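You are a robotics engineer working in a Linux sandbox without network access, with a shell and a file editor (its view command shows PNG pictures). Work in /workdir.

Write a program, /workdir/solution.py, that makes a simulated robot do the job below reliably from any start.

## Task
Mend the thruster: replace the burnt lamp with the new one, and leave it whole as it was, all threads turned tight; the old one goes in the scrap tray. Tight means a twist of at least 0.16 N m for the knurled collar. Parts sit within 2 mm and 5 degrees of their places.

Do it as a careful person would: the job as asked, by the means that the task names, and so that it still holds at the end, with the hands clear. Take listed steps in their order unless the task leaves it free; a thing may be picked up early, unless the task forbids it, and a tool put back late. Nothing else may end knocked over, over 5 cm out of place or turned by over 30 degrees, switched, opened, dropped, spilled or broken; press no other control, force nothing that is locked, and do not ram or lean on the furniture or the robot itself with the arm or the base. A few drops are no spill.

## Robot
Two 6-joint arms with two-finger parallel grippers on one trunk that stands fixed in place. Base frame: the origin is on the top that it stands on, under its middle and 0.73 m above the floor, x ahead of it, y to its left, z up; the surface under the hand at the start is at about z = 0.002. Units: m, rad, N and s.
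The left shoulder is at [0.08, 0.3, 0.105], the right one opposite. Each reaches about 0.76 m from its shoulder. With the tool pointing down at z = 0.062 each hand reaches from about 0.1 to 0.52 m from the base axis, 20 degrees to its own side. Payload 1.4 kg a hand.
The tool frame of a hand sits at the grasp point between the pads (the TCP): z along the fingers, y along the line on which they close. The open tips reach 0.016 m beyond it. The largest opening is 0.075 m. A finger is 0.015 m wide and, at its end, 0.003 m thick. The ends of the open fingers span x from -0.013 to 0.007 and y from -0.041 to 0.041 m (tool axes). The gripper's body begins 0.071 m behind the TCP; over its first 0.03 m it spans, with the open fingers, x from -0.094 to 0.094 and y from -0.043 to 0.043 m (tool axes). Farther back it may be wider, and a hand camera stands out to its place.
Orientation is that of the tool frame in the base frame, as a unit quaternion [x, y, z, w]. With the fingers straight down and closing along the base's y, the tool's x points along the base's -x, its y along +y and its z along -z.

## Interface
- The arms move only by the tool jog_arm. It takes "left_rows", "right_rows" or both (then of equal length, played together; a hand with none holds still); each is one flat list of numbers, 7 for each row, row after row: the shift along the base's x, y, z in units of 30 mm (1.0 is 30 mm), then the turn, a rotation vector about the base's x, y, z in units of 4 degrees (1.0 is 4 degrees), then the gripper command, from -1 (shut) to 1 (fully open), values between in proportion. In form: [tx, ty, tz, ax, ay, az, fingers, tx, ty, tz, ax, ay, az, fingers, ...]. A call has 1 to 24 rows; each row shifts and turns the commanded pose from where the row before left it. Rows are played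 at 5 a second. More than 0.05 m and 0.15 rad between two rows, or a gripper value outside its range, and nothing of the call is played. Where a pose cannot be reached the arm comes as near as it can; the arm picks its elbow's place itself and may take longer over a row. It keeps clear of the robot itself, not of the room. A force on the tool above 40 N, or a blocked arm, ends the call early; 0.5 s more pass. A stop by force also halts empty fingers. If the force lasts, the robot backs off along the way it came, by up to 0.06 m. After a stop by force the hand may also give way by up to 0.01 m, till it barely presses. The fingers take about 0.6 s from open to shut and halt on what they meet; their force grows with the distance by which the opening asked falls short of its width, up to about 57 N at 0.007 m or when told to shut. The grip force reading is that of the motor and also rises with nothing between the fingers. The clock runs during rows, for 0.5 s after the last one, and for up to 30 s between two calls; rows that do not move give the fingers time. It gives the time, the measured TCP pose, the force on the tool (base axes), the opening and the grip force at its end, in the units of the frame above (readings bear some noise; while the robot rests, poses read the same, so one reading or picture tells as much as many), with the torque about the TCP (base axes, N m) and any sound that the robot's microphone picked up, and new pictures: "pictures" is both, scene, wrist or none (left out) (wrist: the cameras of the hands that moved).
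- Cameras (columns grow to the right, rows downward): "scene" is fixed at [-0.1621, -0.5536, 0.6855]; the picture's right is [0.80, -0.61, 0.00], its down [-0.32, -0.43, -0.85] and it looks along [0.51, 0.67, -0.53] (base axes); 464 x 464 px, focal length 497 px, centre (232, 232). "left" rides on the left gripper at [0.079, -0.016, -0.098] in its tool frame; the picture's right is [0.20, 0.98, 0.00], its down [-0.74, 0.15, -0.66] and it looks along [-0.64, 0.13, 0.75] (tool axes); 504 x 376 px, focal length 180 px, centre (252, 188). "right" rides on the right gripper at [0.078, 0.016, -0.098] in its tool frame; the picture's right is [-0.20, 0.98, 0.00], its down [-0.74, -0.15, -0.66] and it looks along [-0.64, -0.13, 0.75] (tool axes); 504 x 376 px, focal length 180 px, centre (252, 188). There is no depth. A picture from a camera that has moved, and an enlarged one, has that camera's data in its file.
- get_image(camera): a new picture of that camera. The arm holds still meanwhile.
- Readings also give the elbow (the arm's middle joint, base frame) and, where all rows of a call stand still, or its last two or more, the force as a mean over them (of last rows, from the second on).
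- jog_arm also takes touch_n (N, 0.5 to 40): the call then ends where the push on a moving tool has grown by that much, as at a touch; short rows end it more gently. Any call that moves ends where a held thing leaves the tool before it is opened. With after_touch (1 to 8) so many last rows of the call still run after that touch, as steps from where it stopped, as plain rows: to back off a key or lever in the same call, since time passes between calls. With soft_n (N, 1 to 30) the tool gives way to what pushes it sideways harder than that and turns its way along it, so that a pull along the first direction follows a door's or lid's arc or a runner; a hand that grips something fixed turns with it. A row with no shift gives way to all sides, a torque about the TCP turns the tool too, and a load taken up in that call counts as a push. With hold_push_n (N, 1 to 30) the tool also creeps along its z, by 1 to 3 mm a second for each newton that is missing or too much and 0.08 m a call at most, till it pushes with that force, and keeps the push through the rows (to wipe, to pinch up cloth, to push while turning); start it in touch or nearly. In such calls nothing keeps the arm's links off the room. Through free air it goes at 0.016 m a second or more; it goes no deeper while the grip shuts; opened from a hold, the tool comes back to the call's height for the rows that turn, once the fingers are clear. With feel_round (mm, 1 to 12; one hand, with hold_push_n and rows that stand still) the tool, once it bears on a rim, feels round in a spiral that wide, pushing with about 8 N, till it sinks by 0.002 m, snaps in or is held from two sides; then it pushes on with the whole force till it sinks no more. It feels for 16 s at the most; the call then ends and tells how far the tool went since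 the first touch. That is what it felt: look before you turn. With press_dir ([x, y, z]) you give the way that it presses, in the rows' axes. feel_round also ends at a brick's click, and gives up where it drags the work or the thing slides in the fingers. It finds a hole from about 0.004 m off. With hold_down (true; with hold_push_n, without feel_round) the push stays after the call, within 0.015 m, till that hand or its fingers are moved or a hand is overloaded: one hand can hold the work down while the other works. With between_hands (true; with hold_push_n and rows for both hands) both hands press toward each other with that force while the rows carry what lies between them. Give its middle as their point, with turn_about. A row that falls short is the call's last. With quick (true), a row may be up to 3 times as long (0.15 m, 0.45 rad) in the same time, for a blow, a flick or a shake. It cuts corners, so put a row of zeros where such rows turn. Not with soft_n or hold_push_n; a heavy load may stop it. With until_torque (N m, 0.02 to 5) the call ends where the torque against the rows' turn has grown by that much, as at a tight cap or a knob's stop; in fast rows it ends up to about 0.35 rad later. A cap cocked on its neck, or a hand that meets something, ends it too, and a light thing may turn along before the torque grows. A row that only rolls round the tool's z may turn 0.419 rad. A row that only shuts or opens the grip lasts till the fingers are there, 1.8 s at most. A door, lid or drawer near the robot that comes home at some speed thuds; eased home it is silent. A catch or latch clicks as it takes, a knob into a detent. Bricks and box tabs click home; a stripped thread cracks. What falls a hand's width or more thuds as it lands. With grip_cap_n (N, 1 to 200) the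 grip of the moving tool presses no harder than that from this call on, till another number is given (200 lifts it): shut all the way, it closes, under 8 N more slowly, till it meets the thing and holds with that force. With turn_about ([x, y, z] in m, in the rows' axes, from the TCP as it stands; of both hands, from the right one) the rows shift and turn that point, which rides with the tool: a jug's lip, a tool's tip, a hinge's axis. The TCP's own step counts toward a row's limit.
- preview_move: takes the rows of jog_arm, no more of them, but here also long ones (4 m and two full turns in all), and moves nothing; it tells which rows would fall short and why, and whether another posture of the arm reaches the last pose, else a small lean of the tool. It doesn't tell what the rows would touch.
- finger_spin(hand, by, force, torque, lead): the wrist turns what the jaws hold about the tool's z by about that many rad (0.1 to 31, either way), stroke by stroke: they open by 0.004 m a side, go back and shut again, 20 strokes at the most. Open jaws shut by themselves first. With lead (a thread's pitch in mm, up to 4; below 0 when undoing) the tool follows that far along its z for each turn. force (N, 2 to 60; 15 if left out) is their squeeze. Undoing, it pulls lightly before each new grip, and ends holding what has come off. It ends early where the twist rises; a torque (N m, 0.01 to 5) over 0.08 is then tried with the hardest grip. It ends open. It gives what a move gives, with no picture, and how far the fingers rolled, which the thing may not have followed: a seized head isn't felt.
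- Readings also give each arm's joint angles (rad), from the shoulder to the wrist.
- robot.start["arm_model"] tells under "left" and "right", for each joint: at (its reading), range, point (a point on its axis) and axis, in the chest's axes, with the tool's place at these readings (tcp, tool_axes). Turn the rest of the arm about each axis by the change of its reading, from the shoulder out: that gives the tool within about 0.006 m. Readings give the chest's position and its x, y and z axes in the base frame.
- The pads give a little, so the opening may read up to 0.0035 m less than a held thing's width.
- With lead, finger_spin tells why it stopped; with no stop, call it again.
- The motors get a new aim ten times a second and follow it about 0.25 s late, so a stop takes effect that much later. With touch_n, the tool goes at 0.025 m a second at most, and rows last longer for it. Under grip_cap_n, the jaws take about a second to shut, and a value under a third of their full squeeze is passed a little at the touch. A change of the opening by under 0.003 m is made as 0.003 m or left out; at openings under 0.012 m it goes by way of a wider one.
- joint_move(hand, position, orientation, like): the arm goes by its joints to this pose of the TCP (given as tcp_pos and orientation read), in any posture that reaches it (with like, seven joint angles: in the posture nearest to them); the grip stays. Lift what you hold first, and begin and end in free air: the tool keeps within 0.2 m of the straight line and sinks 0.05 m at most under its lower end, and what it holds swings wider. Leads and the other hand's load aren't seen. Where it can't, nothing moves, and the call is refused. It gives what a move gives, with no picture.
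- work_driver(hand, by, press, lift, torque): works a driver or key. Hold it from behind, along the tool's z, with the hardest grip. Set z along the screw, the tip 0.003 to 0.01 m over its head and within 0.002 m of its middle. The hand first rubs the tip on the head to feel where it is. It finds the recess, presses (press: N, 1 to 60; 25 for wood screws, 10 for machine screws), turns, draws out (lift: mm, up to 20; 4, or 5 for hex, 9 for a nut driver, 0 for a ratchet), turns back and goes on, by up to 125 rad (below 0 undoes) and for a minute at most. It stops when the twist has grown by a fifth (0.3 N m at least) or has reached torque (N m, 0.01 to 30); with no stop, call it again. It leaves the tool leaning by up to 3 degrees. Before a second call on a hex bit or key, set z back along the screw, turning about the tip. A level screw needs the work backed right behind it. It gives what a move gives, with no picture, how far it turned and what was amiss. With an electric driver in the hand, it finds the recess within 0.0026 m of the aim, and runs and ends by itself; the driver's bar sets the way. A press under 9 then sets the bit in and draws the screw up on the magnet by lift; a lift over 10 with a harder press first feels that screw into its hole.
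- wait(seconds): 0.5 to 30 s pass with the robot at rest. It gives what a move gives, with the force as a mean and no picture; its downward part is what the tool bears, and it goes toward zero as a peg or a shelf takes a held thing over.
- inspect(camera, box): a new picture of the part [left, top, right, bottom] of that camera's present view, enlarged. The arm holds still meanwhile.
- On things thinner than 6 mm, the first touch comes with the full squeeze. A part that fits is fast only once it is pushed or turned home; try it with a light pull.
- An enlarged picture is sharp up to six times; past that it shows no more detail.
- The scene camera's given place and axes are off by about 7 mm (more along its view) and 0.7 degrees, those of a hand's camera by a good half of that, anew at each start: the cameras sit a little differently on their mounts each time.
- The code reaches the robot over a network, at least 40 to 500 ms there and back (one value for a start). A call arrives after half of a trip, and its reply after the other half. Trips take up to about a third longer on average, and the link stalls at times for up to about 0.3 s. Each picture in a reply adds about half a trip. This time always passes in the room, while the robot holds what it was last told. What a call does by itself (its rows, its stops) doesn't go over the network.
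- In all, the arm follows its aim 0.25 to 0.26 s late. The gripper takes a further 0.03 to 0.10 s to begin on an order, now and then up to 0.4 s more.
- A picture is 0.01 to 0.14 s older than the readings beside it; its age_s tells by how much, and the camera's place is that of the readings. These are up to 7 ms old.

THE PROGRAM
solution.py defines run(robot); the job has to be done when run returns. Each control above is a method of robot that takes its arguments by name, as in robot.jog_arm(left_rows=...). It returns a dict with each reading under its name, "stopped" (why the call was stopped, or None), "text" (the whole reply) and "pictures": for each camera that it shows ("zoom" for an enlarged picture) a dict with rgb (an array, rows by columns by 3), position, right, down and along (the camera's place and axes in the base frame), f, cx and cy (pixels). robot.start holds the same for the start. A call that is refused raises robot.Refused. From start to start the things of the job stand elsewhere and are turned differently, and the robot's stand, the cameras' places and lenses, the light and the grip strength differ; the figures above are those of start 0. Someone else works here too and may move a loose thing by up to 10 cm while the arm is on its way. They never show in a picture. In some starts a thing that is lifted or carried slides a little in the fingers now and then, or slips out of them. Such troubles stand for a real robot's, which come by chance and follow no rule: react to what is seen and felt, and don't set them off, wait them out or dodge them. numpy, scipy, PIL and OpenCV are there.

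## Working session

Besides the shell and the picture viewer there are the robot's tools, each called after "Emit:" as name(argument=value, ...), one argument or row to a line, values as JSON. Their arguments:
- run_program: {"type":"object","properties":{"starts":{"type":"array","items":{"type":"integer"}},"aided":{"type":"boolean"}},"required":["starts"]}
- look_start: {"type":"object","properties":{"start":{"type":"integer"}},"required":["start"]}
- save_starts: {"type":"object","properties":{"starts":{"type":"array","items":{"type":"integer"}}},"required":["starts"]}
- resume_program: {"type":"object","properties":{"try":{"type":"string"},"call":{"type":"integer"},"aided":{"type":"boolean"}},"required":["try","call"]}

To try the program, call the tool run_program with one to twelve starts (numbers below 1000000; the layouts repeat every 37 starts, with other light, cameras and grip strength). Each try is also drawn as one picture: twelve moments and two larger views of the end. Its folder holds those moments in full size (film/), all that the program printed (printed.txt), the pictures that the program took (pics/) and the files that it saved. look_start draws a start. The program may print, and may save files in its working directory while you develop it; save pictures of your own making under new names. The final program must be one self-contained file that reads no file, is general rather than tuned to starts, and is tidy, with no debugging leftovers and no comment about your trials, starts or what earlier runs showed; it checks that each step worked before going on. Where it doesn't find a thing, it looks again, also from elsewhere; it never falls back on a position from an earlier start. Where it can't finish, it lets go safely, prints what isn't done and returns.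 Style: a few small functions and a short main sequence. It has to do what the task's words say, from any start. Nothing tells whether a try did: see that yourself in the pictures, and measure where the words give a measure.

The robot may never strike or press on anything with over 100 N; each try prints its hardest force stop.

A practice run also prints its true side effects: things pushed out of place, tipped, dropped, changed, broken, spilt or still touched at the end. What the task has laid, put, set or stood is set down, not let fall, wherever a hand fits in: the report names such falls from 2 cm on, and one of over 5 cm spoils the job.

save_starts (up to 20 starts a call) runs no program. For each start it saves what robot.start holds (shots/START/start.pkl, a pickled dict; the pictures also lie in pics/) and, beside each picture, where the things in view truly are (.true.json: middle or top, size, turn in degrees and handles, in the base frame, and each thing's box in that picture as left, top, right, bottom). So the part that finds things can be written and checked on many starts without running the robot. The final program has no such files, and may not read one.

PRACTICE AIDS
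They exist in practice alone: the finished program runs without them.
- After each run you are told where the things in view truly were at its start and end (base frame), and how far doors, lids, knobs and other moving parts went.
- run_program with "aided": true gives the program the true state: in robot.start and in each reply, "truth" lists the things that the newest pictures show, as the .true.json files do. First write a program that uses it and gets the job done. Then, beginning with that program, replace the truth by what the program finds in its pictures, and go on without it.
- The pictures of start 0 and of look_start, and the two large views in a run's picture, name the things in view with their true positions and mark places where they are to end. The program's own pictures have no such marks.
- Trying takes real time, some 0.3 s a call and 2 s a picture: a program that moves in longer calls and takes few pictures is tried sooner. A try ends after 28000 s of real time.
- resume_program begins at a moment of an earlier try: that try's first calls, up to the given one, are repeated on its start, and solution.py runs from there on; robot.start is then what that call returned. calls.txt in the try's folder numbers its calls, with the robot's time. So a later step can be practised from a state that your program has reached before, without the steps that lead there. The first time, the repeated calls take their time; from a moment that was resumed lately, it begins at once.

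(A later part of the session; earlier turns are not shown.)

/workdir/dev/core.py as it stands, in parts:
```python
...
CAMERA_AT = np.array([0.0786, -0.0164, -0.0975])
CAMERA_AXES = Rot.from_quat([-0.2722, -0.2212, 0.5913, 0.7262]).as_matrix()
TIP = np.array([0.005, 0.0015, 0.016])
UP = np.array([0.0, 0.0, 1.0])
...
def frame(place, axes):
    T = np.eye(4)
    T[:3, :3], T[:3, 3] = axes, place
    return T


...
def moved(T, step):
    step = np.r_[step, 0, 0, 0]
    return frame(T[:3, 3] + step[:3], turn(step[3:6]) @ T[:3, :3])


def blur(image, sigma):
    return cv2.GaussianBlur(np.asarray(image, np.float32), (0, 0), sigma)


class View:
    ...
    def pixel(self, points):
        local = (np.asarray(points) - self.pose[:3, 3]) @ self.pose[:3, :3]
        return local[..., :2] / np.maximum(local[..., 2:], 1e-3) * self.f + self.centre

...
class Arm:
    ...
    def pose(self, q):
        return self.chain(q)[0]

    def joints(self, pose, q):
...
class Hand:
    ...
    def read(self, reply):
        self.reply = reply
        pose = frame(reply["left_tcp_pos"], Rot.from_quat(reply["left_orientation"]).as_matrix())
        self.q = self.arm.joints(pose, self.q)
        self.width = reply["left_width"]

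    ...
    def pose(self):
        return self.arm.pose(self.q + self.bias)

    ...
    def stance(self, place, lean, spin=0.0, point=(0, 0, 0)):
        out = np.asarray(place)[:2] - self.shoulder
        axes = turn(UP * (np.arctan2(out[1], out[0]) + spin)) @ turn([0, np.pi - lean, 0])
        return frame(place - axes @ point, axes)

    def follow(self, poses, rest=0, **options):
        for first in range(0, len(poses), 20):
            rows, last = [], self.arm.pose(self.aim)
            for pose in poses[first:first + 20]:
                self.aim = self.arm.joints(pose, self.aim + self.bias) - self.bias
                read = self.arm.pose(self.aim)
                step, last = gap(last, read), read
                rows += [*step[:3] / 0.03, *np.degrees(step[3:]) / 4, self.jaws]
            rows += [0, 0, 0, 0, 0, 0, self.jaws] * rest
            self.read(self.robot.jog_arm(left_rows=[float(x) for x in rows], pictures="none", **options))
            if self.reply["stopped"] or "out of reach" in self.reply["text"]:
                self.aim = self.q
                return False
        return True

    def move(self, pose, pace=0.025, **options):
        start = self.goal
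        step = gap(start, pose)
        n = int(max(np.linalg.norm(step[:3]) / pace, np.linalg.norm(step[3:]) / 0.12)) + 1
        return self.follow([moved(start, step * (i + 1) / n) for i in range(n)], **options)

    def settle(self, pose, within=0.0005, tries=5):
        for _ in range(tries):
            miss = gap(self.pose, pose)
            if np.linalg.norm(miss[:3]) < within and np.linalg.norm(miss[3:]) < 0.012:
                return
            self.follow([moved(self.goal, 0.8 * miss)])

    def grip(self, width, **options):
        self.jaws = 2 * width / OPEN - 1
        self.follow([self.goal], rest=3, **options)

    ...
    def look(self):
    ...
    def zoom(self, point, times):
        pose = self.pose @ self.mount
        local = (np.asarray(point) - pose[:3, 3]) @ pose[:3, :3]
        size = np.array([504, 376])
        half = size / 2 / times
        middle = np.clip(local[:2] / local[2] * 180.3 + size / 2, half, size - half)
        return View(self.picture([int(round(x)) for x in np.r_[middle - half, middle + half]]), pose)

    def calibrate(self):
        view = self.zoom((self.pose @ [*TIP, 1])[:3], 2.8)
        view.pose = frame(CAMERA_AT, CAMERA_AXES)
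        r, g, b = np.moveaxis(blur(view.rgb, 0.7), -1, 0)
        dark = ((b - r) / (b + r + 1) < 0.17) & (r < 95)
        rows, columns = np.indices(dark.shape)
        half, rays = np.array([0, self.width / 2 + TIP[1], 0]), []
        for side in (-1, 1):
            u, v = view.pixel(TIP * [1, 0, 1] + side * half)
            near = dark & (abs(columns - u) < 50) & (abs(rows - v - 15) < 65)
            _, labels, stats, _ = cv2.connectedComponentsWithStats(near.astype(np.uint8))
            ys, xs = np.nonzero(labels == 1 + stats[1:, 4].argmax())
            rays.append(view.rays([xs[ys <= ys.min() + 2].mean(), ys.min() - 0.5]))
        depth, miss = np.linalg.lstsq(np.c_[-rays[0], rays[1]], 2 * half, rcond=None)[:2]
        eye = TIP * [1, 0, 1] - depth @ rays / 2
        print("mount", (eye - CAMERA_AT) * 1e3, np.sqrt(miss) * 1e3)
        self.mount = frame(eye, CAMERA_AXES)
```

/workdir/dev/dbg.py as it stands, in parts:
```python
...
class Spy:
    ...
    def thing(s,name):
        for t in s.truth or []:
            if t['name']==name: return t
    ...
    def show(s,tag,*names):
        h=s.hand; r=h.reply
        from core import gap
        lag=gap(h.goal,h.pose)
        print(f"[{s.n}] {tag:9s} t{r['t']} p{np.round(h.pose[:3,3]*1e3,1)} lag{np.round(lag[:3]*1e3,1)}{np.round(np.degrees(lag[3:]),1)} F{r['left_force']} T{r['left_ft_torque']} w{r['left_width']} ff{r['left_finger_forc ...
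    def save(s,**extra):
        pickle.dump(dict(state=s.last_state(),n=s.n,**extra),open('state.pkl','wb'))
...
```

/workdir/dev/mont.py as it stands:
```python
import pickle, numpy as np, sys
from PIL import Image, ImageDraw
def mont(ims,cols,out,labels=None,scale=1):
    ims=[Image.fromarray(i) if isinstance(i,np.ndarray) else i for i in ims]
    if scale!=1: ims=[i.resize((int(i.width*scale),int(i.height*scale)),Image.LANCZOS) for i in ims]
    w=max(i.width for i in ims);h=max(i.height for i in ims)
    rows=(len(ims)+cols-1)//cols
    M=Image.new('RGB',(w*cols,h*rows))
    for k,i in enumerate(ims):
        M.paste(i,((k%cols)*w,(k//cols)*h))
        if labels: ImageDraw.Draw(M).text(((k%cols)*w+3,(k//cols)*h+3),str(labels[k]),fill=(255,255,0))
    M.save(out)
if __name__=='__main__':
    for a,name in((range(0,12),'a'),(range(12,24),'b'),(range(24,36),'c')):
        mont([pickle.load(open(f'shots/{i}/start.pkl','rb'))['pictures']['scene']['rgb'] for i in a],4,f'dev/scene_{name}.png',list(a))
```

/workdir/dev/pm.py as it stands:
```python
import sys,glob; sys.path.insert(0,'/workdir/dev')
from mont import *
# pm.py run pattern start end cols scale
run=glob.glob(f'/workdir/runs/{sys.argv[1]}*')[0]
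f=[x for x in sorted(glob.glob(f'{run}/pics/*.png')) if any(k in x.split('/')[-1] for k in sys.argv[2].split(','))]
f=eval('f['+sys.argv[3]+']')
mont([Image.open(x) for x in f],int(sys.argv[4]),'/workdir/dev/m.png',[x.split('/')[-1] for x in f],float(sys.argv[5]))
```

```bash
cd /workdir; cat runs/008_start0/printed.txt | head -40
```

```text
(np.float32(0.98379976), np.int64(572)) [-0.2413 -2.9362  4.0448 -5.4224 -1.6419 -1.9227]
mount [-15.3211   2.3564   8.6578] [9.6144]
(np.float32(0.9798391), np.int64(603)) [ 0.3623 -6.2938  5.3874 -3.3665 -1.2566 -1.3337]
(np.float32(0.98717844), np.int64(474)) [ 1.4099 -6.2411  7.6111 -5.4489 -0.8153 -0.18  ]
[12] above     t14.9 p[349.8  83.1 179.8] lag[-0.5  0.   0.9][0.2 0.1 0.1] F[0.3, -0.4, 0.4] T[-0.02, 0.02, 0.0] w0.0751 ff0.1 
(np.float32(0.99042964), np.int64(401)) [ 1.4713 -5.7353  6.7433 -4.9602 -0.7509 -0.288 ]
[19] at        t23.4 p[349.7  83.4 126. ] lag[-1.6 -0.4  0.6][ 0.2 -0.3 -0.1] F[0.3, -0.2, -1.4] T[0.01, -0.01, 0.02] w0.0751 ff0.0 
[20] back      t25.9 p[350.9  84.8 124.8] lag[-1.5 -0.3  0.3][ 0.4 -0.2  0.3] F[-1.3, 1.4, -0.9] T[-0.02, -0.02, 0.01] w0.0751 ff0.1 body[0.353, 0.081, 0.058]y-97t0 collar[0.353, 0.081, 0.114]y-97t0
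[21] grip      t28.9 p[344.8  85.  124.5] lag[-7.6 -0.1  0. ][ 0.1  1.5 -0.2] F[-1.7, 0.0, 0.2] T[-0.04, -0.02, -0.03] w0.054 ff22.4 
[22] turn      t32.4 p[346.9  84.1 124.8] lag[-2.   3.7 -0.1][ 0.2  0.7 -0. ] F[-0.6, 2.7, -0.5] T[-0.42, -0.12, -0.02] w0.054 ff21.2 dome[0.352, 0.081, 0.132]y-97t0 collar[0.353, 0.081, 0.115]y-7t0
[24] pull      t33.7 p[347.1  84.  125.3] lag[-1.8  3.6 -5.7][ 0.4  1.  -0.1] F[0.1, 1.1, -3.2] T[-0.29, -0.04, -0.03] w0.054 ff21.6 dome[0.352, 0.081, 0.132]y-97t0 collar[0.353, 0.081, 0.115]y-6t0
[27] back      t41.0 p[350.7  85.  125.4] lag[-1.7 -0.1  0.5][-0.3 -0.2  0.2] F[-0.3, -0.6, -0.2] T[0.02, 0.0, 0.07] w0.0681 ff0.0 body[0.353, 0.081, 0.058]y-97t0 collar[0.353, 0.081, 0.115]y-6t0
[28] grip      t43.5 p[344.8  84.7 124.8] lag[-7.6 -0.4 -0.2][0.  1.5 0. ] F[-0.4, -1.3, 0.2] T[0.02, 0.04, -0.03] w0.0536 ff21.7 
[29] turn      t47.1 p[346.8  83.4 125.3] lag[-2.1  3.  -0.1][ 0.2  0.6 -0. ] F[-2.0, 3.2, -0.6] T[-0.42, -0.1, -0.02] w0.0536 ff21.0 dome[0.352, 0.079, 0.132]y-97t1 collar[0.353, 0.08, 0.116]y85t1
[31] pull      t48.4 p[347.4  82.6 126.3] lag[-1.5  2.2 -5.2][ 0.4  0.9 -0. ] F[-1.1, 1.5, -2.7] T[-0.36, -0.19, -0.02] w0.0536 ff20.7 dome[0.353, 0.079, 0.133]y-97t1 collar[0.353, 0.079, 0.116]y85t1
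[34] back      t55.6 p[351.1  84.2 126.1] lag[-1.3 -0.9  0.7][-0.4  0.2  0.2] F[0.6, -0.3, 0.9] T[-0.04, 0.02, 0.03] w0.0677 ff0.1 body[0.353, 0.081, 0.058]y-97t0 collar[0.353, 0.081, 0.115]y85t0
[35] grip      t58.1 p[345.1  84.2 125.8] lag[-7.3 -0.9  0.4][-0.2  1.6  0.1] F[-2.9, -0.1, -0.1] T[-0.03, -0.24, 0.01] w0.0536 ff22.0 
[36] turn      t61.6 p[347.3  83.7 126.6] lag[-1.6  3.2  0.7][-0.1  0.5  0. ] F[-1.0, 4.1, -0.1] T[-0.46, -0.05, -0.04] w0.0536 ff21.0 dome[0.352, 0.08, 0.132]y-98t1 collar[0.353, 0.08, 0.116]y176t1
[38] pull      t63.0 p[347.4  83.2 127.2] lag[-1.5  2.8 -4.7][0.2 0.8 0.1] F[-2.1, 2.1, -2.7] T[-0.35, -0.09, -0.04] w0.0536 ff21.2 dome[0.352, 0.079, 0.132]y-98t1 collar[0.352, 0.079, 0.116]y176t1
[41] back      t70.3 p[350.7  85.4 126.6] lag[-1.7  0.3  0.7][ 0.1 -0.   0.3] F[-0.4, 0.8, -0.6] T[-0.02, -0.02, 0.04] w0.0677 ff0.1 body[0.353, 0.081, 0.058]y-97t0 collar[0.353, 0.081, 0.116]y176t0
[42] grip      t72.8 p[345.   84.7 126.2] lag[-7.4 -0.4  0.3][-0.   1.6  0.2] F[-2.5, -0.3, -0.2] T[-0.02, -0.23, -0.02] w0.0536 ff21.0 
[43] turn      t76.3 p[347.1  83.6 126.8] lag[-1.8  3.2  0.3][0.1 0.7 0.1] F[0.2, 1.9, 0.9] T[-0.48, 0.01, -0.03] w0.0536 ff21.4 dome[0.353, 0.08, 0.132]y-98t0 collar[0.353, 0.08, 0.117]y-93t1
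[45] pull      t77.6 p[347.2  83.1 127.2] lag[-1.7  2.7 -5.2][0.3 1.  0.2] F[-1.5, 1.8, -2.8] T[-0.36, -0.15, 0.0] w0.0536 ff21.5 dome[0.353, 0.079, 0.132]y-98t1 collar[0.352, 0.079, 0.117]y-93t1
[48] back      t84.9 p[350.8  85.5 127.8] lag[-1.6  0.4  1.3][ 0.1 -0.3  0.4] F[-0.6, 0.5, 0.7] T[0.0, 0.0, 0.04] w0.0677 ff0.2 body[0.353, 0.081, 0.058]y-97t0 collar[0.353, 0.081, 0.116]y-93t0
[49] grip      t87.6 p[344.7  85.5 126.8] lag[-7.7  0.4  0.3][0.1 1.6 0.2] F[-0.9, -0.7, 1.5] T[0.03, 0.01, 0.04] w0.0536 ff22.0 
[50] turn      t91.5 p[346.2  83.5 127. ] lag[-2.7  3.1  0. ][-0.1  0.8 -0.2] F[-1.7, 4.0, -0.1] T[-0.42, -0.16, -0.06] w0.0536 ff21.1 dome[0.353, 0.08, 0.132]y-97t0 collar[0.353, 0.08, 0.117]y-3t0
[52] pull      t92.7 p[346.2  83.2 127.9] lag[-2.7  2.8 -5.1][ 0.2  1.3 -0.3] F[-0.9, 2.4, -3.0] T[-0.31, -0.08, -0.02] w0.0536 ff21.4 dome[0.353, 0.08, 0.132]y-97t1 collar[0.353, 0.08, 0.117]y-3t1
[55] back      t100.1 p[351.   84.  128.2] lag[-1.4 -1.1  1.3][-0.2  0.   0.1] F[2.6, -0.7, 0.2] T[0.02, 0.03, 0.02] w0.0677 ff0.2 body[0.353, 0.081, 0.058]y-97t0 collar[0.353, 0.081, 0.117]y-3t0
[56] grip      t102.6 p[345.1  84.2 127.7] lag[-7.3 -0.9  0.8][-0.3  1.6 -0.2] F[-3.2, 0.0, -0.2] T[-0.05, -0.25, -0.02] w0.0536 ff21.8 
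[57] turn      t106.2 p[347.1  83.7 128.2] lag[-1.8  3.2  0.8][0.1 0.4 0.2] F[-0.7, 2.3, 1.2] T[-0.45, -0.02, -0.02] w0.0536 ff21.8 dome[0.352, 0.08, 0.132]y-98t0 collar[0.353, 0.08, 0.117]y87t0
[59] pull      t107.5 p[347.3  83.3 128.7] lag[-1.6  2.9 -4.7][0.3 0.8 0.1] F[-0.9, 2.3, -4.2] T[-0.32, -0.11, 0.02] w0.0536 ff21.3 dome[0.352, 0.079, 0.132]y-98t1 collar[0.353, 0.08, 0.118]y87t1
[62] back      t114.9 p[351.3  84.8 128.7] lag[-1.1 -0.3  1.3][-0.   0.   0.1] F[0.5, -1.0, 0.8] T[0.03, 0.02, 0.01] w0.0677 ff0.1 body[0.353, 0.081, 0.058]y-97t0 collar[0.353, 0.081, 0.117]y87t0
[63] grip      t117.4 p[345.3  84.8 128.2] lag[-7.1 -0.3  0.7][-0.1  1.8 -0. ] F[-1.9, -0.1, -0.2] T[-0.07, -0.21, -0.03] w0.0536 ff21.0 
[64] turn      t121.0 p[346.9  83.4 128.8] lag[-2.   3.   0.8][-0.1  0.8  0.1] F[-0.9, 3.6, 0.6] T[-0.42, -0.01, -0.02] w0.0536 ff21.4 dome[0.352, 0.08, 0.132]y-97t1 collar[0.353, 0.08, 0.118]y177t1
[66] pull      t122.3 p[347.   83.2 129.2] lag[-1.9  2.8 -4.7][0.2 1.  0.1] F[-2.4, 2.6, -4.5] T[-0.3, -0.09, -0.01] w0.0536 ff21.1 dome[0.352, 0.08, 0.132]y-97t1 collar[0.352, 0.079, 0.118]y177t1
[69] back      t129.6 p[350.8  85.1 129.3] lag[-1.7 -0.   1.3][ 0.2 -0.   0.2] F[-0.4, 0.4, -0.6] T[0.0, 0.0, 0.0] w0.0677 ff0.1 body[0.353, 0.081, 0.058]y-97t0 collar[0.353, 0.081, 0.118]y177t0
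[70] grip      t132.1 p[344.9  85.3 128.3] lag[-7.5  0.3  0.3][0.2 1.5 0. ] F[-1.0, -1.0, 0.0] T[-0.02, -0.01, 0.03] w0.0536 ff22.2 
[71] turn      t135.6 p[346.6  83.3 129.2] lag[-2.3  2.9  0.7][0.  0.8 0.2] F[1.6, 1.7, -0.7] T[-0.43, 0.0, -0.01] w0.0536 ff22.3 dome[0.352, 0.08, 0.132]y-97t0 collar[0.353, 0.08, 0.119]y-93t1
[73] pull      t136.9 p[346.7  83.1 129.7] lag[-2.2  2.7 -4.8][0.2 1.2 0.1] F[-1.7, 1.3, -3.3] T[-0.31, -0.12, -0.04] w0.0536 ff21.5 dome[0.352, 0.08, 0.132]y-98t1 collar[0.353, 0.08, 0.119]y-93t1
[76] back      t144.2 p[350.8  83.9 130. ] lag[-1.6 -1.2  1.5][-0.1  0.1  0.4] F[0.0, 0.0, 0.5] T[0.03, -0.05, 0.0] w0.0677 ff0.6 body[0.353, 0.081, 0.058]y-97t0 collar[0.353, 0.081, 0.118]y-93t0
```

```bash
cd /workdir; cat > dev/t4.py <<'E'
import sys,json,glob; sys.path.insert(0,'/workdir/dev')
from core import *
from mont import *
def load(f):
    d=json.load(open(f[:-4]+'.json')); d['rgb']=np.array(Image.open(f).convert('RGB')); return d
if __name__=='__main__':
    p=load(sorted(glob.glob('runs/008_start0/pics/*zoom.png'))[0])
    r, g, b = np.moveaxis(blur(p['rgb'], 0.7), -1, 0)
    dark = ((b - r) / (b + r + 1) < 0.17) & (r < 95)
    mont([p['rgb'],(dark*255).astype(np.uint8)],2,'dev/m.png')
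    print(p['rgb'][170:200:3,88])
E
python3 dev/t4.py
```

```text
[[ 51  53  57]
 [ 54  54  58]
 [ 57  57  59]
 [ 57  58  62]
 [ 71  72  81]
 [ 61  67  79]
 [ 72  81  98]
 [ 82  96 118]
 [ 78  97 120]
 [ 89 110 134]]
```

View /workdir/dev/m.png

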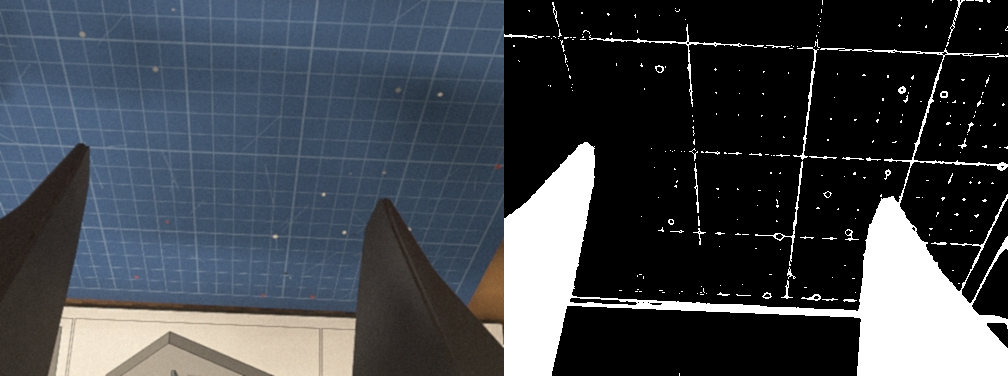

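```bash
cd /workdir; python3 - <<'E'
s=open('dev/core.py').read()
a=s.index('        r, g, b = np.moveaxis(blur(view.rgb, 0.7), -1, 0)')
b=s.index('        depth, miss')
s=s[:a]+'''        blue = cv2.resize(blur(view.rgb[..., 2], 0.7), None, fx=4, fy=4, interpolation=cv2.INTER_CUBIC)
        rows, columns = (np.indices(blue.shape) - 1.5) / 4
        half, rays = np.array([0, self.width / 2 + TIP[1], 0]), []
        for side in (-1, 1):
            tip = view.pixel(TIP * [1, 0, 1] + side * half) + [0, 15]
            for reach in (60, 14):
                near = (abs(columns - tip[0]) < reach) & (abs(rows - tip[1]) < reach)
                dark = near & (blue < np.percentile(blue[near], [4, 60]).mean())
                _, labels, stats, _ = cv2.connectedComponentsWithStats(dark.astype(np.uint8))
                finger = labels == 1 + stats[1:, 4].argmax()
                top = rows[finger].min()
                tip = [columns[finger & (rows < top + 2.5)].mean(), top]
            rays.append(view.rays(tip))
'''+s[b:]
open('dev/core.py','w').write(s)
E
cat > solution.py <<'E'
import sys; sys.path.insert(0,'/workdir/dev')
from core import *
from dbg import *
rad=np.radians
def run(robot):
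    robot=Spy(robot); h=Hand(robot); robot.hand=h
    h.origin=np.array([0.03,0.02])
    p=h.pose[:3,3]
    log=[]
    h.move(h.stance(np.r_[p[:2],0.21],rad(20)))
    for az,r,L in ((-35,0.15,12),(-60,0.15,12),(-5,0.15,12)):
        h.move(h.stance(np.r_[h.shoulder+r*np.array([np.cos(rad(az)),np.sin(rad(az))]),0.2],rad(L)))
        v=h.look(); print(v.quality,np.degrees(h.bias))
        log.append((v,robot.truth))
        h.calibrate()
    for az,r,L in ((-5,0.22,5),(-20,0.22,5),(-40,0.22,5)):
        h.move(h.stance(np.r_[h.shoulder+r*np.array([np.cos(rad(az)),np.sin(rad(az))]),0.18],rad(L)))
        h.calibrate()
    pickle.dump(log,open('log.pkl','wb'))
E
```

```text
(no output)
```

Emit:
run_program(
  starts=[0,1,7,12],
  aided=true,
)

```text
start 0: the program ran to its end; ended at 20 s after 16 calls; force stops 0; side effects: none; picture: runs/009_start0/film.png
truly, at the start (base frame, m): thruster body middle [0.353, 0.081, 0.058], turned -97.0 degrees; lamp middle [0.339, -0.018, 0.012], turned 142.0 degrees; thruster dome middle [0.353, 0.081, 0.132], turned -97.0 degrees; knurled collar middle [0.353, 0.081, 0.114], turned -97.0 degrees; scrap top [0.3, 0.283, 0.006], turned -90.0 degrees; landing leg middle [0.441, -0.263, 0.044], turned 180.0 degrees; landing leg middle [0.441, -0.219, 0.044], turned -180.0 degrees; white fuel tank middle [0.34, -0.262, 0.024], turned -90.0 degrees; orange fuel tank middle [0.34, -0.202, 0.024], turned -90.0 degrees; scrap tray middle [0.3, 0.283, 0.013], turned -90.0 degrees; landing leg middle [0.441, -0.175, 0.044], turned -180.0 degrees; moon base middle [0.37, -0.412, 0.037], turned -90.0 degrees; orange fuel tank middle [0.27, -0.262, 0.024], turned -90.0 degrees; landing leg middle [0.441, -0.131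, 0.044], turned -180.0 degrees; leaflet middle [0.64, 0.198, 0.133], turned -89.0 degrees; leaflet middle [0.644, -0.442, 0.133], turned -90.0 degrees
truly, at the end (base frame, m): thruster body middle [0.353, 0.081, 0.058], turned -97.0 degrees; lamp middle [0.339, -0.018, 0.012], turned 142.0 degrees; thruster dome middle [0.353, 0.081, 0.132], turned -97.0 degrees; knurled collar middle [0.353, 0.081, 0.114], turned -97.0 degrees; scrap top [0.3, 0.283, 0.006], turned -90.0 degrees; landing leg middle [0.441, -0.263, 0.044], turned 180.0 degrees; landing leg middle [0.441, -0.219, 0.044], turned -180.0 degrees; white fuel tank middle [0.34, -0.262, 0.024], turned -90.0 degrees; orange fuel tank middle [0.34, -0.202, 0.024], turned -90.0 degrees; landing leg middle [0.441, -0.175, 0.044], turned -180.0 degrees; moon base middle [0.37, -0.412, 0.037], turned -90.0 degrees; orange fuel tank middle [0.27, -0.262, 0.024], turned -90.0 degrees; landing leg middle [0.441, -0.131, 0.044], turned -180.0 degrees; scrap tray middle [0.3, 0.283, 0.013], turned -90.0 degrees; white fuel tank middle [0.28, -0.137, 0.024], turned -90.0 degrees; leaflet middle [0.644, -0.442, 0.133], turned -90.0 degrees
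(np.float32(0.9590052), np.int64(617)) [ 3.0002 -1.8405  0.9659 -3.3593 -0.5354  1.2688]
mount [-6.398  3.556  4.105] [0.2766]
   [5] jog_arm:  left hand out of reach, approached as far as the arm can: row 2 (row 2: joint 4 at its end (1 is at the shoulder); short by 0.014 m and 0.105 rad)
(np.float32(0.9669703), np.int64(459)) [ 4.7891 -2.761   0.8489 -2.2136 -0.1306  3.0153]
mount [-6.3719  3.5541  4.1253] [0.3427]
   [8] jog_arm:  left hand out of reach, approached as far as the arm can: row 1 (row 1: joint 4 at its end (1 is at the shoulder); short by 0.009 m and 0.052 rad)
(np.float32(0.96735275), np.int64(475)) [ 5.22   -2.9752  0.9373 -2.1986  0.1679  3.2231]
mount [-6.3104  3.5641  4.0879] [0.2892]
mount [-6.4528  3.5174  4.117 ] [0.2064]
mount [-6.4321  3.5825  4.1389] [0.2809]
mount [-6.3756  3.5159  4.1746] [0.2782]

start 1: the program ran to its end; ended at 21 s after 16 calls; force stops 0; side effects: none; picture: runs/009_start1/film.png
truly, at the start (base frame, m): thruster body middle [0.427, 0.294, 0.058], turned -86.0 degrees; lamp middle [0.5, 0.148, 0.012], turned 115.0 degrees; thruster dome middle [0.427, 0.294, 0.132], turned -86.0 degrees; knurled collar middle [0.427, 0.294, 0.114], turned -86.0 degrees; scrap top [0.217, 0.087, 0.006], turned -150.0 degrees; landing leg middle [0.441, -0.213, 0.044], turned 180.0 degrees; moon base middle [0.37, -0.362, 0.037], turned -90.0 degrees; white fuel tank middle [0.34, -0.212, 0.024], turned -90.0 degrees; landing leg middle [0.441, -0.169, 0.044], turned -180.0 degrees; orange fuel tank middle [0.27, -0.212, 0.024], turned -90.0 degrees; orange fuel tank middle [0.34, -0.152, 0.024], turned -90.0 degrees; landing leg middle [0.441, -0.125, 0.044], turned -180.0 degrees; landing leg middle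 [0.441, -0.081, 0.044], turned -180.0 degrees; leaflet middle [0.64, 0.236, 0.133], turned -90.0 degrees; white fuel tank middle [0.28, -0.087, 0.024], turned -90.0 degrees; leaflet middle [0.644, -0.392, 0.133], turned -90.0 degrees
truly, at the end (base frame, m): thruster body middle [0.427, 0.294, 0.058], turned -86.0 degrees; lamp middle [0.5, 0.148, 0.012], turned 115.0 degrees; thruster dome middle [0.427, 0.294, 0.132], turned -86.0 degrees; knurled collar middle [0.427, 0.294, 0.114], turned -86.0 degrees; scrap top [0.217, 0.087, 0.006], turned -150.0 degrees; landing leg middle [0.441, -0.213, 0.044], turned 180.0 degrees; moon base middle [0.37, -0.362, 0.037], turned -90.0 degrees; white fuel tank middle [0.34, -0.212, 0.024], turned -90.0 degrees; landing leg middle [0.441, -0.169, 0.044], turned -180.0 degrees; orange fuel tank middle [0.27, -0.212, 0.024], turned -90.0 degrees; orange fuel tank middle [0.34, -0.152, 0.024], turned -90.0 degrees; scrap tray middle [0.217, 0.087, 0.013], turned -150.0 degrees; landing leg middle [0.441, -0.125, 0.044], turned -180.0 degrees; landing leg middle [0.441, -0.081, 0.044], turned -180.0 degrees; white fuel tank middle [0.28, -0.087, 0.024], turned -90.0 degrees; leaflet middle [0.644, -0.392, 0.133], turned -90.0 degrees
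(np.float32(0.98391104), np.int64(701)) [ 1.7094  1.1002 -0.6048 -1.1563 -0.3997  0.6056]
mount [-8.4004  1.2755  3.0312] [0.067]
(np.float32(0.9897405), np.int64(549)) [ 2.6307  0.057  -0.2856 -0.227  -0.104   1.3946]
mount [-8.4328  1.3011  3.0264] [0.0537]
   [8] jog_arm:  left hand out of reach, approached as far as the arm can: row 1 (row 1: joint 4 at its end (1 is at the shoulder); short by 0.017 m and 0.105 rad)
(np.float32(0.9870873), np.int64(551)) [ 2.5505  0.1426 -0.3473 -0.2112 -0.1175  1.3312]
mount [-8.4205  1.2979  3.0053] [0.0563]
mount [-8.4541  1.2737  3.0518] [0.0505]
mount [-8.3863  1.2908  2.9474] [0.0635]
mount [-8.4273  1.2817  3.0108] [0.0556]

start 7: the program ran to its end; ended at 18 s after 16 calls; force stops 0; side effects: none; picture: runs/009_start7/film.png
truly, at the start (base frame, m): thruster body middle [0.386, 0.143, 0.058], turned -79.0 degrees; lamp middle [0.374, -0.027, 0.012], turned -99.0 degrees; thruster dome middle [0.386, 0.143, 0.132], turned -79.0 degrees; knurled collar middle [0.386, 0.143, 0.114], turned -79.0 degrees; scrap top [0.3, 0.283, 0.006], turned -90.0 degrees; landing leg middle [0.441, -0.263, 0.044], turned 180.0 degrees; landing leg middle [0.441, -0.219, 0.044], turned -180.0 degrees; white fuel tank middle [0.34, -0.262, 0.024], turned -90.0 degrees; scrap tray middle [0.3, 0.283, 0.013], turned -90.0 degrees; landing leg middle [0.441, -0.175, 0.044], turned -180.0 degrees; orange fuel tank middle [0.34, -0.202, 0.024], turned -90.0 degrees; moon base middle [0.37, -0.412, 0.037], turned -90.0 degrees; orange fuel tank middle [0.27, -0.262, 0.024], turned -90.0 degrees; landing leg middle [0.441, -0.131, 0.044], turned -180.0 degrees; white fuel tank middle [0.28, -0.137, 0.024], turned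 -90.0 degrees; leaflet middle [0.643, 0.21, 0.133], turned -90.0 degrees
truly, at the end (base frame, m): thruster body middle [0.386, 0.143, 0.058], turned -79.0 degrees; lamp middle [0.374, -0.027, 0.012], turned -99.0 degrees; thruster dome middle [0.386, 0.143, 0.132], turned -79.0 degrees; knurled collar middle [0.386, 0.143, 0.114], turned -79.0 degrees; scrap top [0.3, 0.283, 0.006], turned -90.0 degrees; landing leg middle [0.441, -0.263, 0.044], turned 180.0 degrees; landing leg middle [0.441, -0.219, 0.044], turned -180.0 degrees; white fuel tank middle [0.34, -0.262, 0.024], turned -90.0 degrees; landing leg middle [0.441, -0.175, 0.044], turned -180.0 degrees; orange fuel tank middle [0.34, -0.202, 0.024], turned -90.0 degrees; moon base middle [0.37, -0.412, 0.037], turned -90.0 degrees; orange fuel tank middle [0.27, -0.262, 0.024], turned -90.0 degrees; landing leg middle [0.441, -0.131, 0.044], turned -180.0 degrees; scrap tray middle [0.3, 0.283, 0.013], turned -90.0 degrees; white fuel tank middle [0.28, -0.137, 0.024], turned -90.0 degrees; leaflet middle [0.644, -0.442, 0.133], turned -90.0 degrees
(np.float32(0.9604288), np.int64(603)) [-1.013   1.4077  0.9741  0.3225 -0.3752 -0.1836]
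mount [-0.0436 -0.238   5.5853] [0.2756]
(np.float32(0.9768712), np.int64(547)) [-2.5812  1.1552 -0.0588  1.8268 -0.5072 -1.6788]
mount [-16.6142  -4.0965  23.8801] [6.9116]
(np.float32(0.95805985), np.int64(635)) [-0.9066 -0.9025 -2.8315  6.4573 -0.7321 -0.2999]
mount [-0.1403 -0.1785  5.6932] [0.3545]
mount [-14.184   -0.6199  11.9594] [16.8277]
mount [-0.1084 -0.2607  5.6021] [0.2838]
mount [-0.0187 -0.2189  5.5332] [0.2715]

start 12: the program ran to its end; ended at 16 s after 16 calls; force stops 0; side effects: none; picture: runs/009_start12/film.png
truly, at the start (base frame, m): thruster body middle [0.297, 0.188, 0.058], turned -100.0 degrees; lamp middle [0.318, 0.089, 0.012], turned -91.0 degrees; thruster dome middle [0.297, 0.188, 0.132], turned -100.0 degrees; knurled collar middle [0.297, 0.188, 0.114], turned -100.0 degrees; scrap top [0.311, 0.001, 0.006], turned 94.0 degrees; landing leg middle [0.441, -0.263, 0.044], turned 180.0 degrees; landing leg middle [0.441, -0.219, 0.044], turned -180.0 degrees; white fuel tank middle [0.34, -0.262, 0.024], turned -90.0 degrees; landing leg middle [0.441, -0.175, 0.044], turned -180.0 degrees; orange fuel tank middle [0.34, -0.202, 0.024], turned -90.0 degrees; moon base middle [0.37, -0.412, 0.037], turned -90.0 degrees; orange fuel tank middle [0.27, -0.262, 0.024], turned -90.0 degrees; landing leg middle [0.441, -0.131, 0.044], turned -180.0 degrees; leaflet middle [0.636, 0.178, 0.133], turned -90.0 degrees; leaflet middle [0.644, -0.442, 0.133], turned -90.0 degrees; scrap tray middle [0.311, 0.001, 0.013], turned 94.0 degrees
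truly, at the end (base frame, m): thruster body middle [0.297, 0.188, 0.058], turned -100.0 degrees; lamp middle [0.318, 0.089, 0.012], turned -91.0 degrees; thruster dome middle [0.297, 0.188, 0.132], turned -100.0 degrees; knurled collar middle [0.297, 0.188, 0.114], turned -100.0 degrees; scrap top [0.311, 0.001, 0.006], turned 94.0 degrees; landing leg middle [0.441, -0.263, 0.044], turned 180.0 degrees; landing leg middle [0.441, -0.219, 0.044], turned -180.0 degrees; white fuel tank middle [0.34, -0.262, 0.024], turned -90.0 degrees; landing leg middle [0.441, -0.175, 0.044], turned -180.0 degrees; orange fuel tank middle [0.34, -0.202, 0.024], turned -90.0 degrees; moon base middle [0.37, -0.412, 0.037], turned -90.0 degrees; orange fuel tank middle [0.27, -0.262, 0.024], turned -90.0 degrees; landing leg middle [0.441, -0.131, 0.044], turned -180.0 degrees; scrap tray middle [0.311, 0.001, 0.013], turned 94.0 degrees; leaflet middle [0.644, -0.442, 0.133], turned -90.0 degrees; leaflet middle [0.636, 0.178, 0.133], turned -90.0 degrees
(np.float32(0.98396367), np.int64(615)) [ 1.1343  1.7678 -1.6236  1.1184  2.4885 -2.3517]
mount [-2.3288  2.9774 -2.0296] [0.0614]
(np.float32(0.98928547), np.int64(427)) [ 1.3662  1.2941 -0.5225  0.7264  2.9098 -2.2321]
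mount [-2.3392  2.995  -2.0076] [0.0588]
(np.float32(0.9865456), np.int64(636)) [ 2.8463  0.5285 -0.2891  0.8654  2.4329 -0.5844]
mount [-12.9927   8.1373   8.286 ] [7.2874]
mount [-2.28    2.9324 -2.1289] [0.0558]
mount [  8.5886  -4.9247 -19.1994] [0.5001]
mount [ -1.2678   3.2734 -14.6343] [3.8969]
```

```bash
cd /workdir; python3 - <<'E'
s=open('dev/core.py').read()
s=s.replace('''                self.aim = self.arm.joints(pose, self.aim + self.bias) - self.bias
''','''                self.aim = self.reach(pose)
''')
s=s.replace('''    def follow(self''','''    def reach(self, pose):
        """The joint readings for this true pose; the tool leans outward as far as the wrist's limit demands."""
        out = np.r_[pose[:2, 3] - self.shoulder, 0]
        more = np.r_[0, 0, 0, 0.005 * np.cross(out, UP) / np.linalg.norm(out)]
        q = self.arm.joints(pose, self.aim + self.bias)
        while q[3] - self.bias[3] > self.arm.range[3, 1] - 0.015:
            pose = moved(pose, more)
            q = self.arm.joints(pose, q)
        return q - self.bias

    def follow(self''')
s=s.replace('''        print("mount", (eye - CAMERA_AT) * 1e3, np.sqrt(miss) * 1e3)
        self.mount = frame(eye, CAMERA_AXES)''','''        print("mount", (eye - CAMERA_AT) * 1e3, np.sqrt(miss) * 1e3)
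        self.mount = frame(eye, CAMERA_AXES)''')
open('dev/core.py','w').write(s)
E
cat > solution.py <<'E'
import sys; sys.path.insert(0,'/workdir/dev')
from core import *
from dbg import *
rad=np.radians
def run(robot):
    robot=Spy(robot); h=Hand(robot); robot.hand=h
    h.origin=np.array([0.03,0.02])
    p=h.pose[:3,3]
    h.move(h.stance(np.array([0.38,0.25,0.11]),rad(0)))
    h.calibrate()
    h.move(h.stance(np.array([0.36,0.25,0.205]),rad(20)))
    v=h.look(); print(v.quality,np.degrees(h.bias))
    c=np.array(robot.thing('knurled collar')['centre'])
    L=rad(15); PAD=np.array([0,0,0.016])
    T=h.stance(np.r_[c[:2],0.165],L,point=PAD)
    h.move(T); v=h.look(); print(v.quality,np.degrees(h.bias)); h.settle(T); robot.show('above')
    T=h.stance(np.r_[c[:2],0.109],L,point=PAD)
    h.move(T,0.012); v=h.look(); print(v.quality,np.degrees(h.bias)); h.settle(T); robot.show('at')
    v=h.zoom(c+[0,0,0.01],3)
    print('collar top px',v.pixel(c+[0,0,0.008]))
    S=rad(60)
    def arc(a,b,z,z2,**kw):
        n=int(abs(b-a)/0.13)+1
        return h.follow([h.stance(np.r_[c[:2],z+(z2-z)*(i+1)/n],L,a+(b-a)*(i+1)/n,PAD) for i in range(n)],**kw)
    z=0.109; a=0
    for k in range(16):
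        arc(a,-S,z,z); 
        if k==0: robot.show('back','collar','body')
        h.grip(0,grip_cap_n=20)
        if k==0: robot.show('grip')
        arc(-S,S,z,z+0.00067); a=S
        z+=0.00067
        if k==0: robot.show('turn','collar','dome')
        if k>5:
            h.move(h.stance(np.r_[c[:2],z+0.006],L,S,PAD),0.005); robot.show('pull','collar','dome')
            if robot.thing('knurled collar')['centre'][2]>z+0.005+0.003: break
            h.move(h.stance(np.r_[c[:2],z],L,S,PAD),0.005)
        h.grip(0.068)
    arc(S,0,z+0.006,z+0.006)
    v=h.look(); print(v.quality,np.degrees(h.bias)); h.zoom(c+[0,0,0.01],3)
    for zz in (0.13,0.145,0.16):
        h.move(h.stance(np.r_[c[:2],zz],L,0,PAD),0.005); robot.show('lift','collar','dome')
    v=h.look(); h.zoom(c+[0,0,0.03],2.5)
    robot.save(c=c,z=z)
E
```

```text
(no output)
```

Emit:
run_program(
  starts=[0],
  aided=true,
)

```text
start 0: the program ran to its end; ended at 172 s after 73 calls; force stops 0; side effects: ep collar is still touched; picture: runs/010_start0/film.png
truly, at the start (base frame, m): thruster body middle [0.353, 0.081, 0.058], turned -97.0 degrees; lamp middle [0.339, -0.018, 0.012], turned 142.0 degrees; thruster dome middle [0.353, 0.081, 0.132], turned -97.0 degrees; knurled collar middle [0.353, 0.081, 0.114], turned -97.0 degrees; scrap top [0.3, 0.283, 0.006], turned -90.0 degrees; landing leg middle [0.441, -0.263, 0.044], turned 180.0 degrees; landing leg middle [0.441, -0.219, 0.044], turned -180.0 degrees; white fuel tank middle [0.34, -0.262, 0.024], turned -90.0 degrees; orange fuel tank middle [0.34, -0.202, 0.024], turned -90.0 degrees; scrap tray middle [0.3, 0.283, 0.013], turned -90.0 degrees; landing leg middle [0.441, -0.175, 0.044], turned -180.0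 degrees; moon base middle [0.37, -0.412, 0.037], turned -90.0 degrees; orange fuel tank middle [0.27, -0.262, 0.024], turned -90.0 degrees; landing leg middle [0.441, -0.131, 0.044], turned -180.0 degrees; leaflet middle [0.64, 0.198, 0.133], turned -89.0 degrees; leaflet middle [0.644, -0.442, 0.133], turned -90.0 degrees
truly, at the end (base frame, m): thruster body middle [0.353, 0.081, 0.058], turned -97.0 degrees; lamp middle [0.339, -0.018, 0.012], turned 142.0 degrees; thruster dome middle [0.353, 0.082, 0.132], turned -99.0 degrees; knurled collar middle [0.355, 0.083, 0.164], turned -43.0 degrees; scrap top [0.3, 0.283, 0.006], turned -90.0 degrees; landing leg middle [0.441, -0.263, 0.044], turned 180.0 degrees; landing leg middle [0.441, -0.219, 0.044], turned -180.0 degrees; white fuel tank middle [0.34, -0.262, 0.024], turned -90.0 degrees; orange fuel tank middle [0.34, -0.202, 0.024], turned -90.0 degrees; landing leg middle [0.441, -0.175, 0.044], turned -180.0 degrees; moon base middle [0.37, -0.412, 0.037], turned -90.0 degrees; orange fuel tank middle [0.27, -0.262, 0.024], turned -90.0 degrees; landing leg middle [0.441, -0.131, 0.044], turned -180.0 degrees; white fuel tank middle [0.28, -0.137, 0.024], turned -90.0 degrees; scrap tray middle [0.3, 0.283, 0.013], turned -90.0 degrees; leaflet middle [0.644, -0.442, 0.133], turned -90.0 degrees
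1.0795]
(np.float32(0.9865205), np.int64(496)) [ 1.5836 -3.7996  4.6881 -4.9167 -0.6759  0.0044]
[11] above     t13.9 p[350.2  83.2 182. ] lag[ 0.2 -0.9 -0.7][0.2 0.2 0.2] F[-1.5, 0.9, -1.4] T[-0.01, -0.03, -0.01] w0.0751 ff0.0 
(np.float32(0.9881219), np.int64(454)) [ 1.6778 -3.3712  3.9531 -4.4421 -0.7484 -0.2162]
[18] at        t22.2 p[349.7  83.7 124.5] lag[-1.1 -0.7 -1.7][0.2 0.3 0. ] F[0.4, 0.2, -0.2] T[-0.04, 0.03, -0.02] w0.0751 ff0.0 
collar top px [253.3309 179.9919]
[20] back      t25.5 p[352.3  85.4 125.9] lag[-1.2  0.2  1.5][-0.2 -0.3  0.2] F[-1.6, 1.2, 0.3] T[0.03, -0.05, 0.03] w0.0751 ff0.1 body[0.353, 0.081, 0.058]y-97t0 collar[0.353, 0.081, 0.114]y-97t0
[21] grip      t28.6 p[351.5  84.9 124.5] lag[-2.  -0.2  0. ][ 0.1  0.3 -0. ] F[-0.7, 0.5, 0.6] T[0.04, 0.14, 0.03] w0.0548 ff16.3 
[22] turn      t32.9 p[348.7  77.  125.3] lag[-0.5 -2.4  0.2][-0.5 -0.1 -0.2] F[-0.5, 1.4, -0.7] T[-0.16, -0.05, -0.05] w0.0548 ff15.5 dome[0.353, 0.081, 0.132]y-97t0 collar[0.353, 0.081, 0.115]y21t0
[47] pull      t113.9 p[348.5  77.5 126.1] lag[-0.7 -1.9 -9. ][-0.2  0.3 -0.3] F[-1.4, -0.6, -4.4] T[-0.16, -0.03, -0.02] w0.0544 ff16.2 dome[0.353, 0.081, 0.132]y-97t0 collar[0.353, 0.081, 0.119]y17t0
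[53] pull      t130.1 p[348.2  77.2 126.2] lag[-1.  -2.2 -9.7][-0.4  0.3 -0.3] F[-1.3, 0.6, -4.6] T[-0.11, -0.08, -0.05] w0.0548 ff16.9 dome[0.353, 0.081, 0.132]y-97t0 collar[0.353, 0.081, 0.119]y137t0
[59] pull      t145.9 p[348.2  77.4 126.2] lag[ -1.   -2.  -10.3][-0.5  0.3 -0.3] F[-1.6, 1.4, -4.5] T[-0.24, -0.13, -0.03] w0.054 ff16.7 dome[0.353, 0.081, 0.132]y-97t0 collar[0.353, 0.081, 0.12]y-103t0
[65] pull      t161.8 p[347.5  78.4 130.4] lag[-1.7 -1.  -6.8][-0.5  0.5 -0.3] F[-1.6, 0.6, -0.9] T[0.0, 0.03, 0.0] w0.0544 ff16.4 dome[0.352, 0.082, 0.132]y-97t0 collar[0.352, 0.082, 0.126]y17t2
(np.float32(0.98961246), np.int64(483)) [ 1.8524 -3.4612  4.0856 -4.5711 -0.5219 -0.0477]
[69] lift      t167.2 p[349.1  83.6 137.3] lag[-0.6  0.1 -8.1][0.5 0.1 0.4] F[-1.4, -0.4, -2.1] T[-0.03, 0.01, 0.0] w0.0544 ff16.1 dome[0.354, 0.082, 0.132]y-100t2 collar[0.355, 0.083, 0.133]y-43t1
[70] lift      t168.7 p[348.9  84.  152.6] lag[-0.8  0.5 -7.8][ 0.3 -0.2  0.5] F[-0.5, 0.7, -1.0] T[0.03, 0.01, 0.0] w0.0544 ff16.4 dome[0.353, 0.082, 0.132]y-99t0 collar[0.354, 0.083, 0.149]y-43t0
[71] lift      t170.4 p[349.   83.4 168.7] lag[-0.6 -0.  -6.8][ 0.3 -0.3  0.4] F[-0.5, 0.1, -1.3] T[-0.04, 0.0, 0.02] w0.0544 ff16.5 dome[0.353, 0.082, 0.132]y-99t0 collar[0.354, 0.083, 0.164]y-43t0
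```

```bash
cd /workdir; cat runs/010_start0/printed.txt | head -12; python3 dev/pm.py 010 left,zoom -5: 3 1
```

```text
mount [-6.4038  3.5099  4.217 ] [0.2728]
(np.float32(0.9814237), np.int64(593)) [ 0.5886 -4.2089  3.454  -3.4919 -1.0666 -1.0795]
(np.float32(0.9865205), np.int64(496)) [ 1.5836 -3.7996  4.6881 -4.9167 -0.6759  0.0044]
[11] above     t13.9 p[350.2  83.2 182. ] lag[ 0.2 -0.9 -0.7][0.2 0.2 0.2] F[-1.5, 0.9, -1.4] T[-0.01, -0.03, -0.01] w0.0751 ff0.0 
(np.float32(0.9881219), np.int64(454)) [ 1.6778 -3.3712  3.9531 -4.4421 -0.7484 -0.2162]
[18] at        t22.2 p[349.7  83.7 124.5] lag[-1.1 -0.7 -1.7][0.2 0.3 0. ] F[0.4, 0.2, -0.2] T[-0.04, 0.03, -0.02] w0.0751 ff0.0 
collar top px [253.3309 179.9919]
[20] back      t25.5 p[352.3  85.4 125.9] lag[-1.2  0.2  1.5][-0.2 -0.3  0.2] F[-1.6, 1.2, 0.3] T[0.03, -0.05, 0.03] w0.0751 ff0.1 body[0.353, 0.081, 0.058]y-97t0 collar[0.353, 0.081, 0.114]y-97t0
[21] grip      t28.6 p[351.5  84.9 124.5] lag[-2.  -0.2  0. ][ 0.1  0.3 -0. ] F[-0.7, 0.5, 0.6] T[0.04, 0.14, 0.03] w0.0548 ff16.3 
[22] turn      t32.9 p[348.7  77.  125.3] lag[-0.5 -2.4  0.2][-0.5 -0.1 -0.2] F[-0.5, 1.4, -0.7] T[-0.16, -0.05, -0.05] w0.0548 ff15.5 dome[0.353, 0.081, 0.132]y-97t0 collar[0.353, 0.081, 0.115]y21t0
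[47] pull      t113.9 p[348.5  77.5 126.1] lag[-0.7 -1.9 -9. ][-0.2  0.3 -0.3] F[-1.4, -0.6, -4.4] T[-0.16, -0.03, -0.02] w0.0544 ff16.2 dome[0.353, 0.081, 0.132]y-97t0 collar[0.353, 0.081, 0.119]y17t0
[53] pull      t130.1 p[348.2  77.2 126.2] lag[-1.  -2.2 -9.7][-0.4  0.3 -0.3] F[-1.3, 0.6, -4.6] T[-0.11, -0.08, -0.05] w0.0548 ff16.9 dome[0.353, 0.081, 0.132]y-97t0 collar[0.353, 0.081, 0.119]y137t0
```

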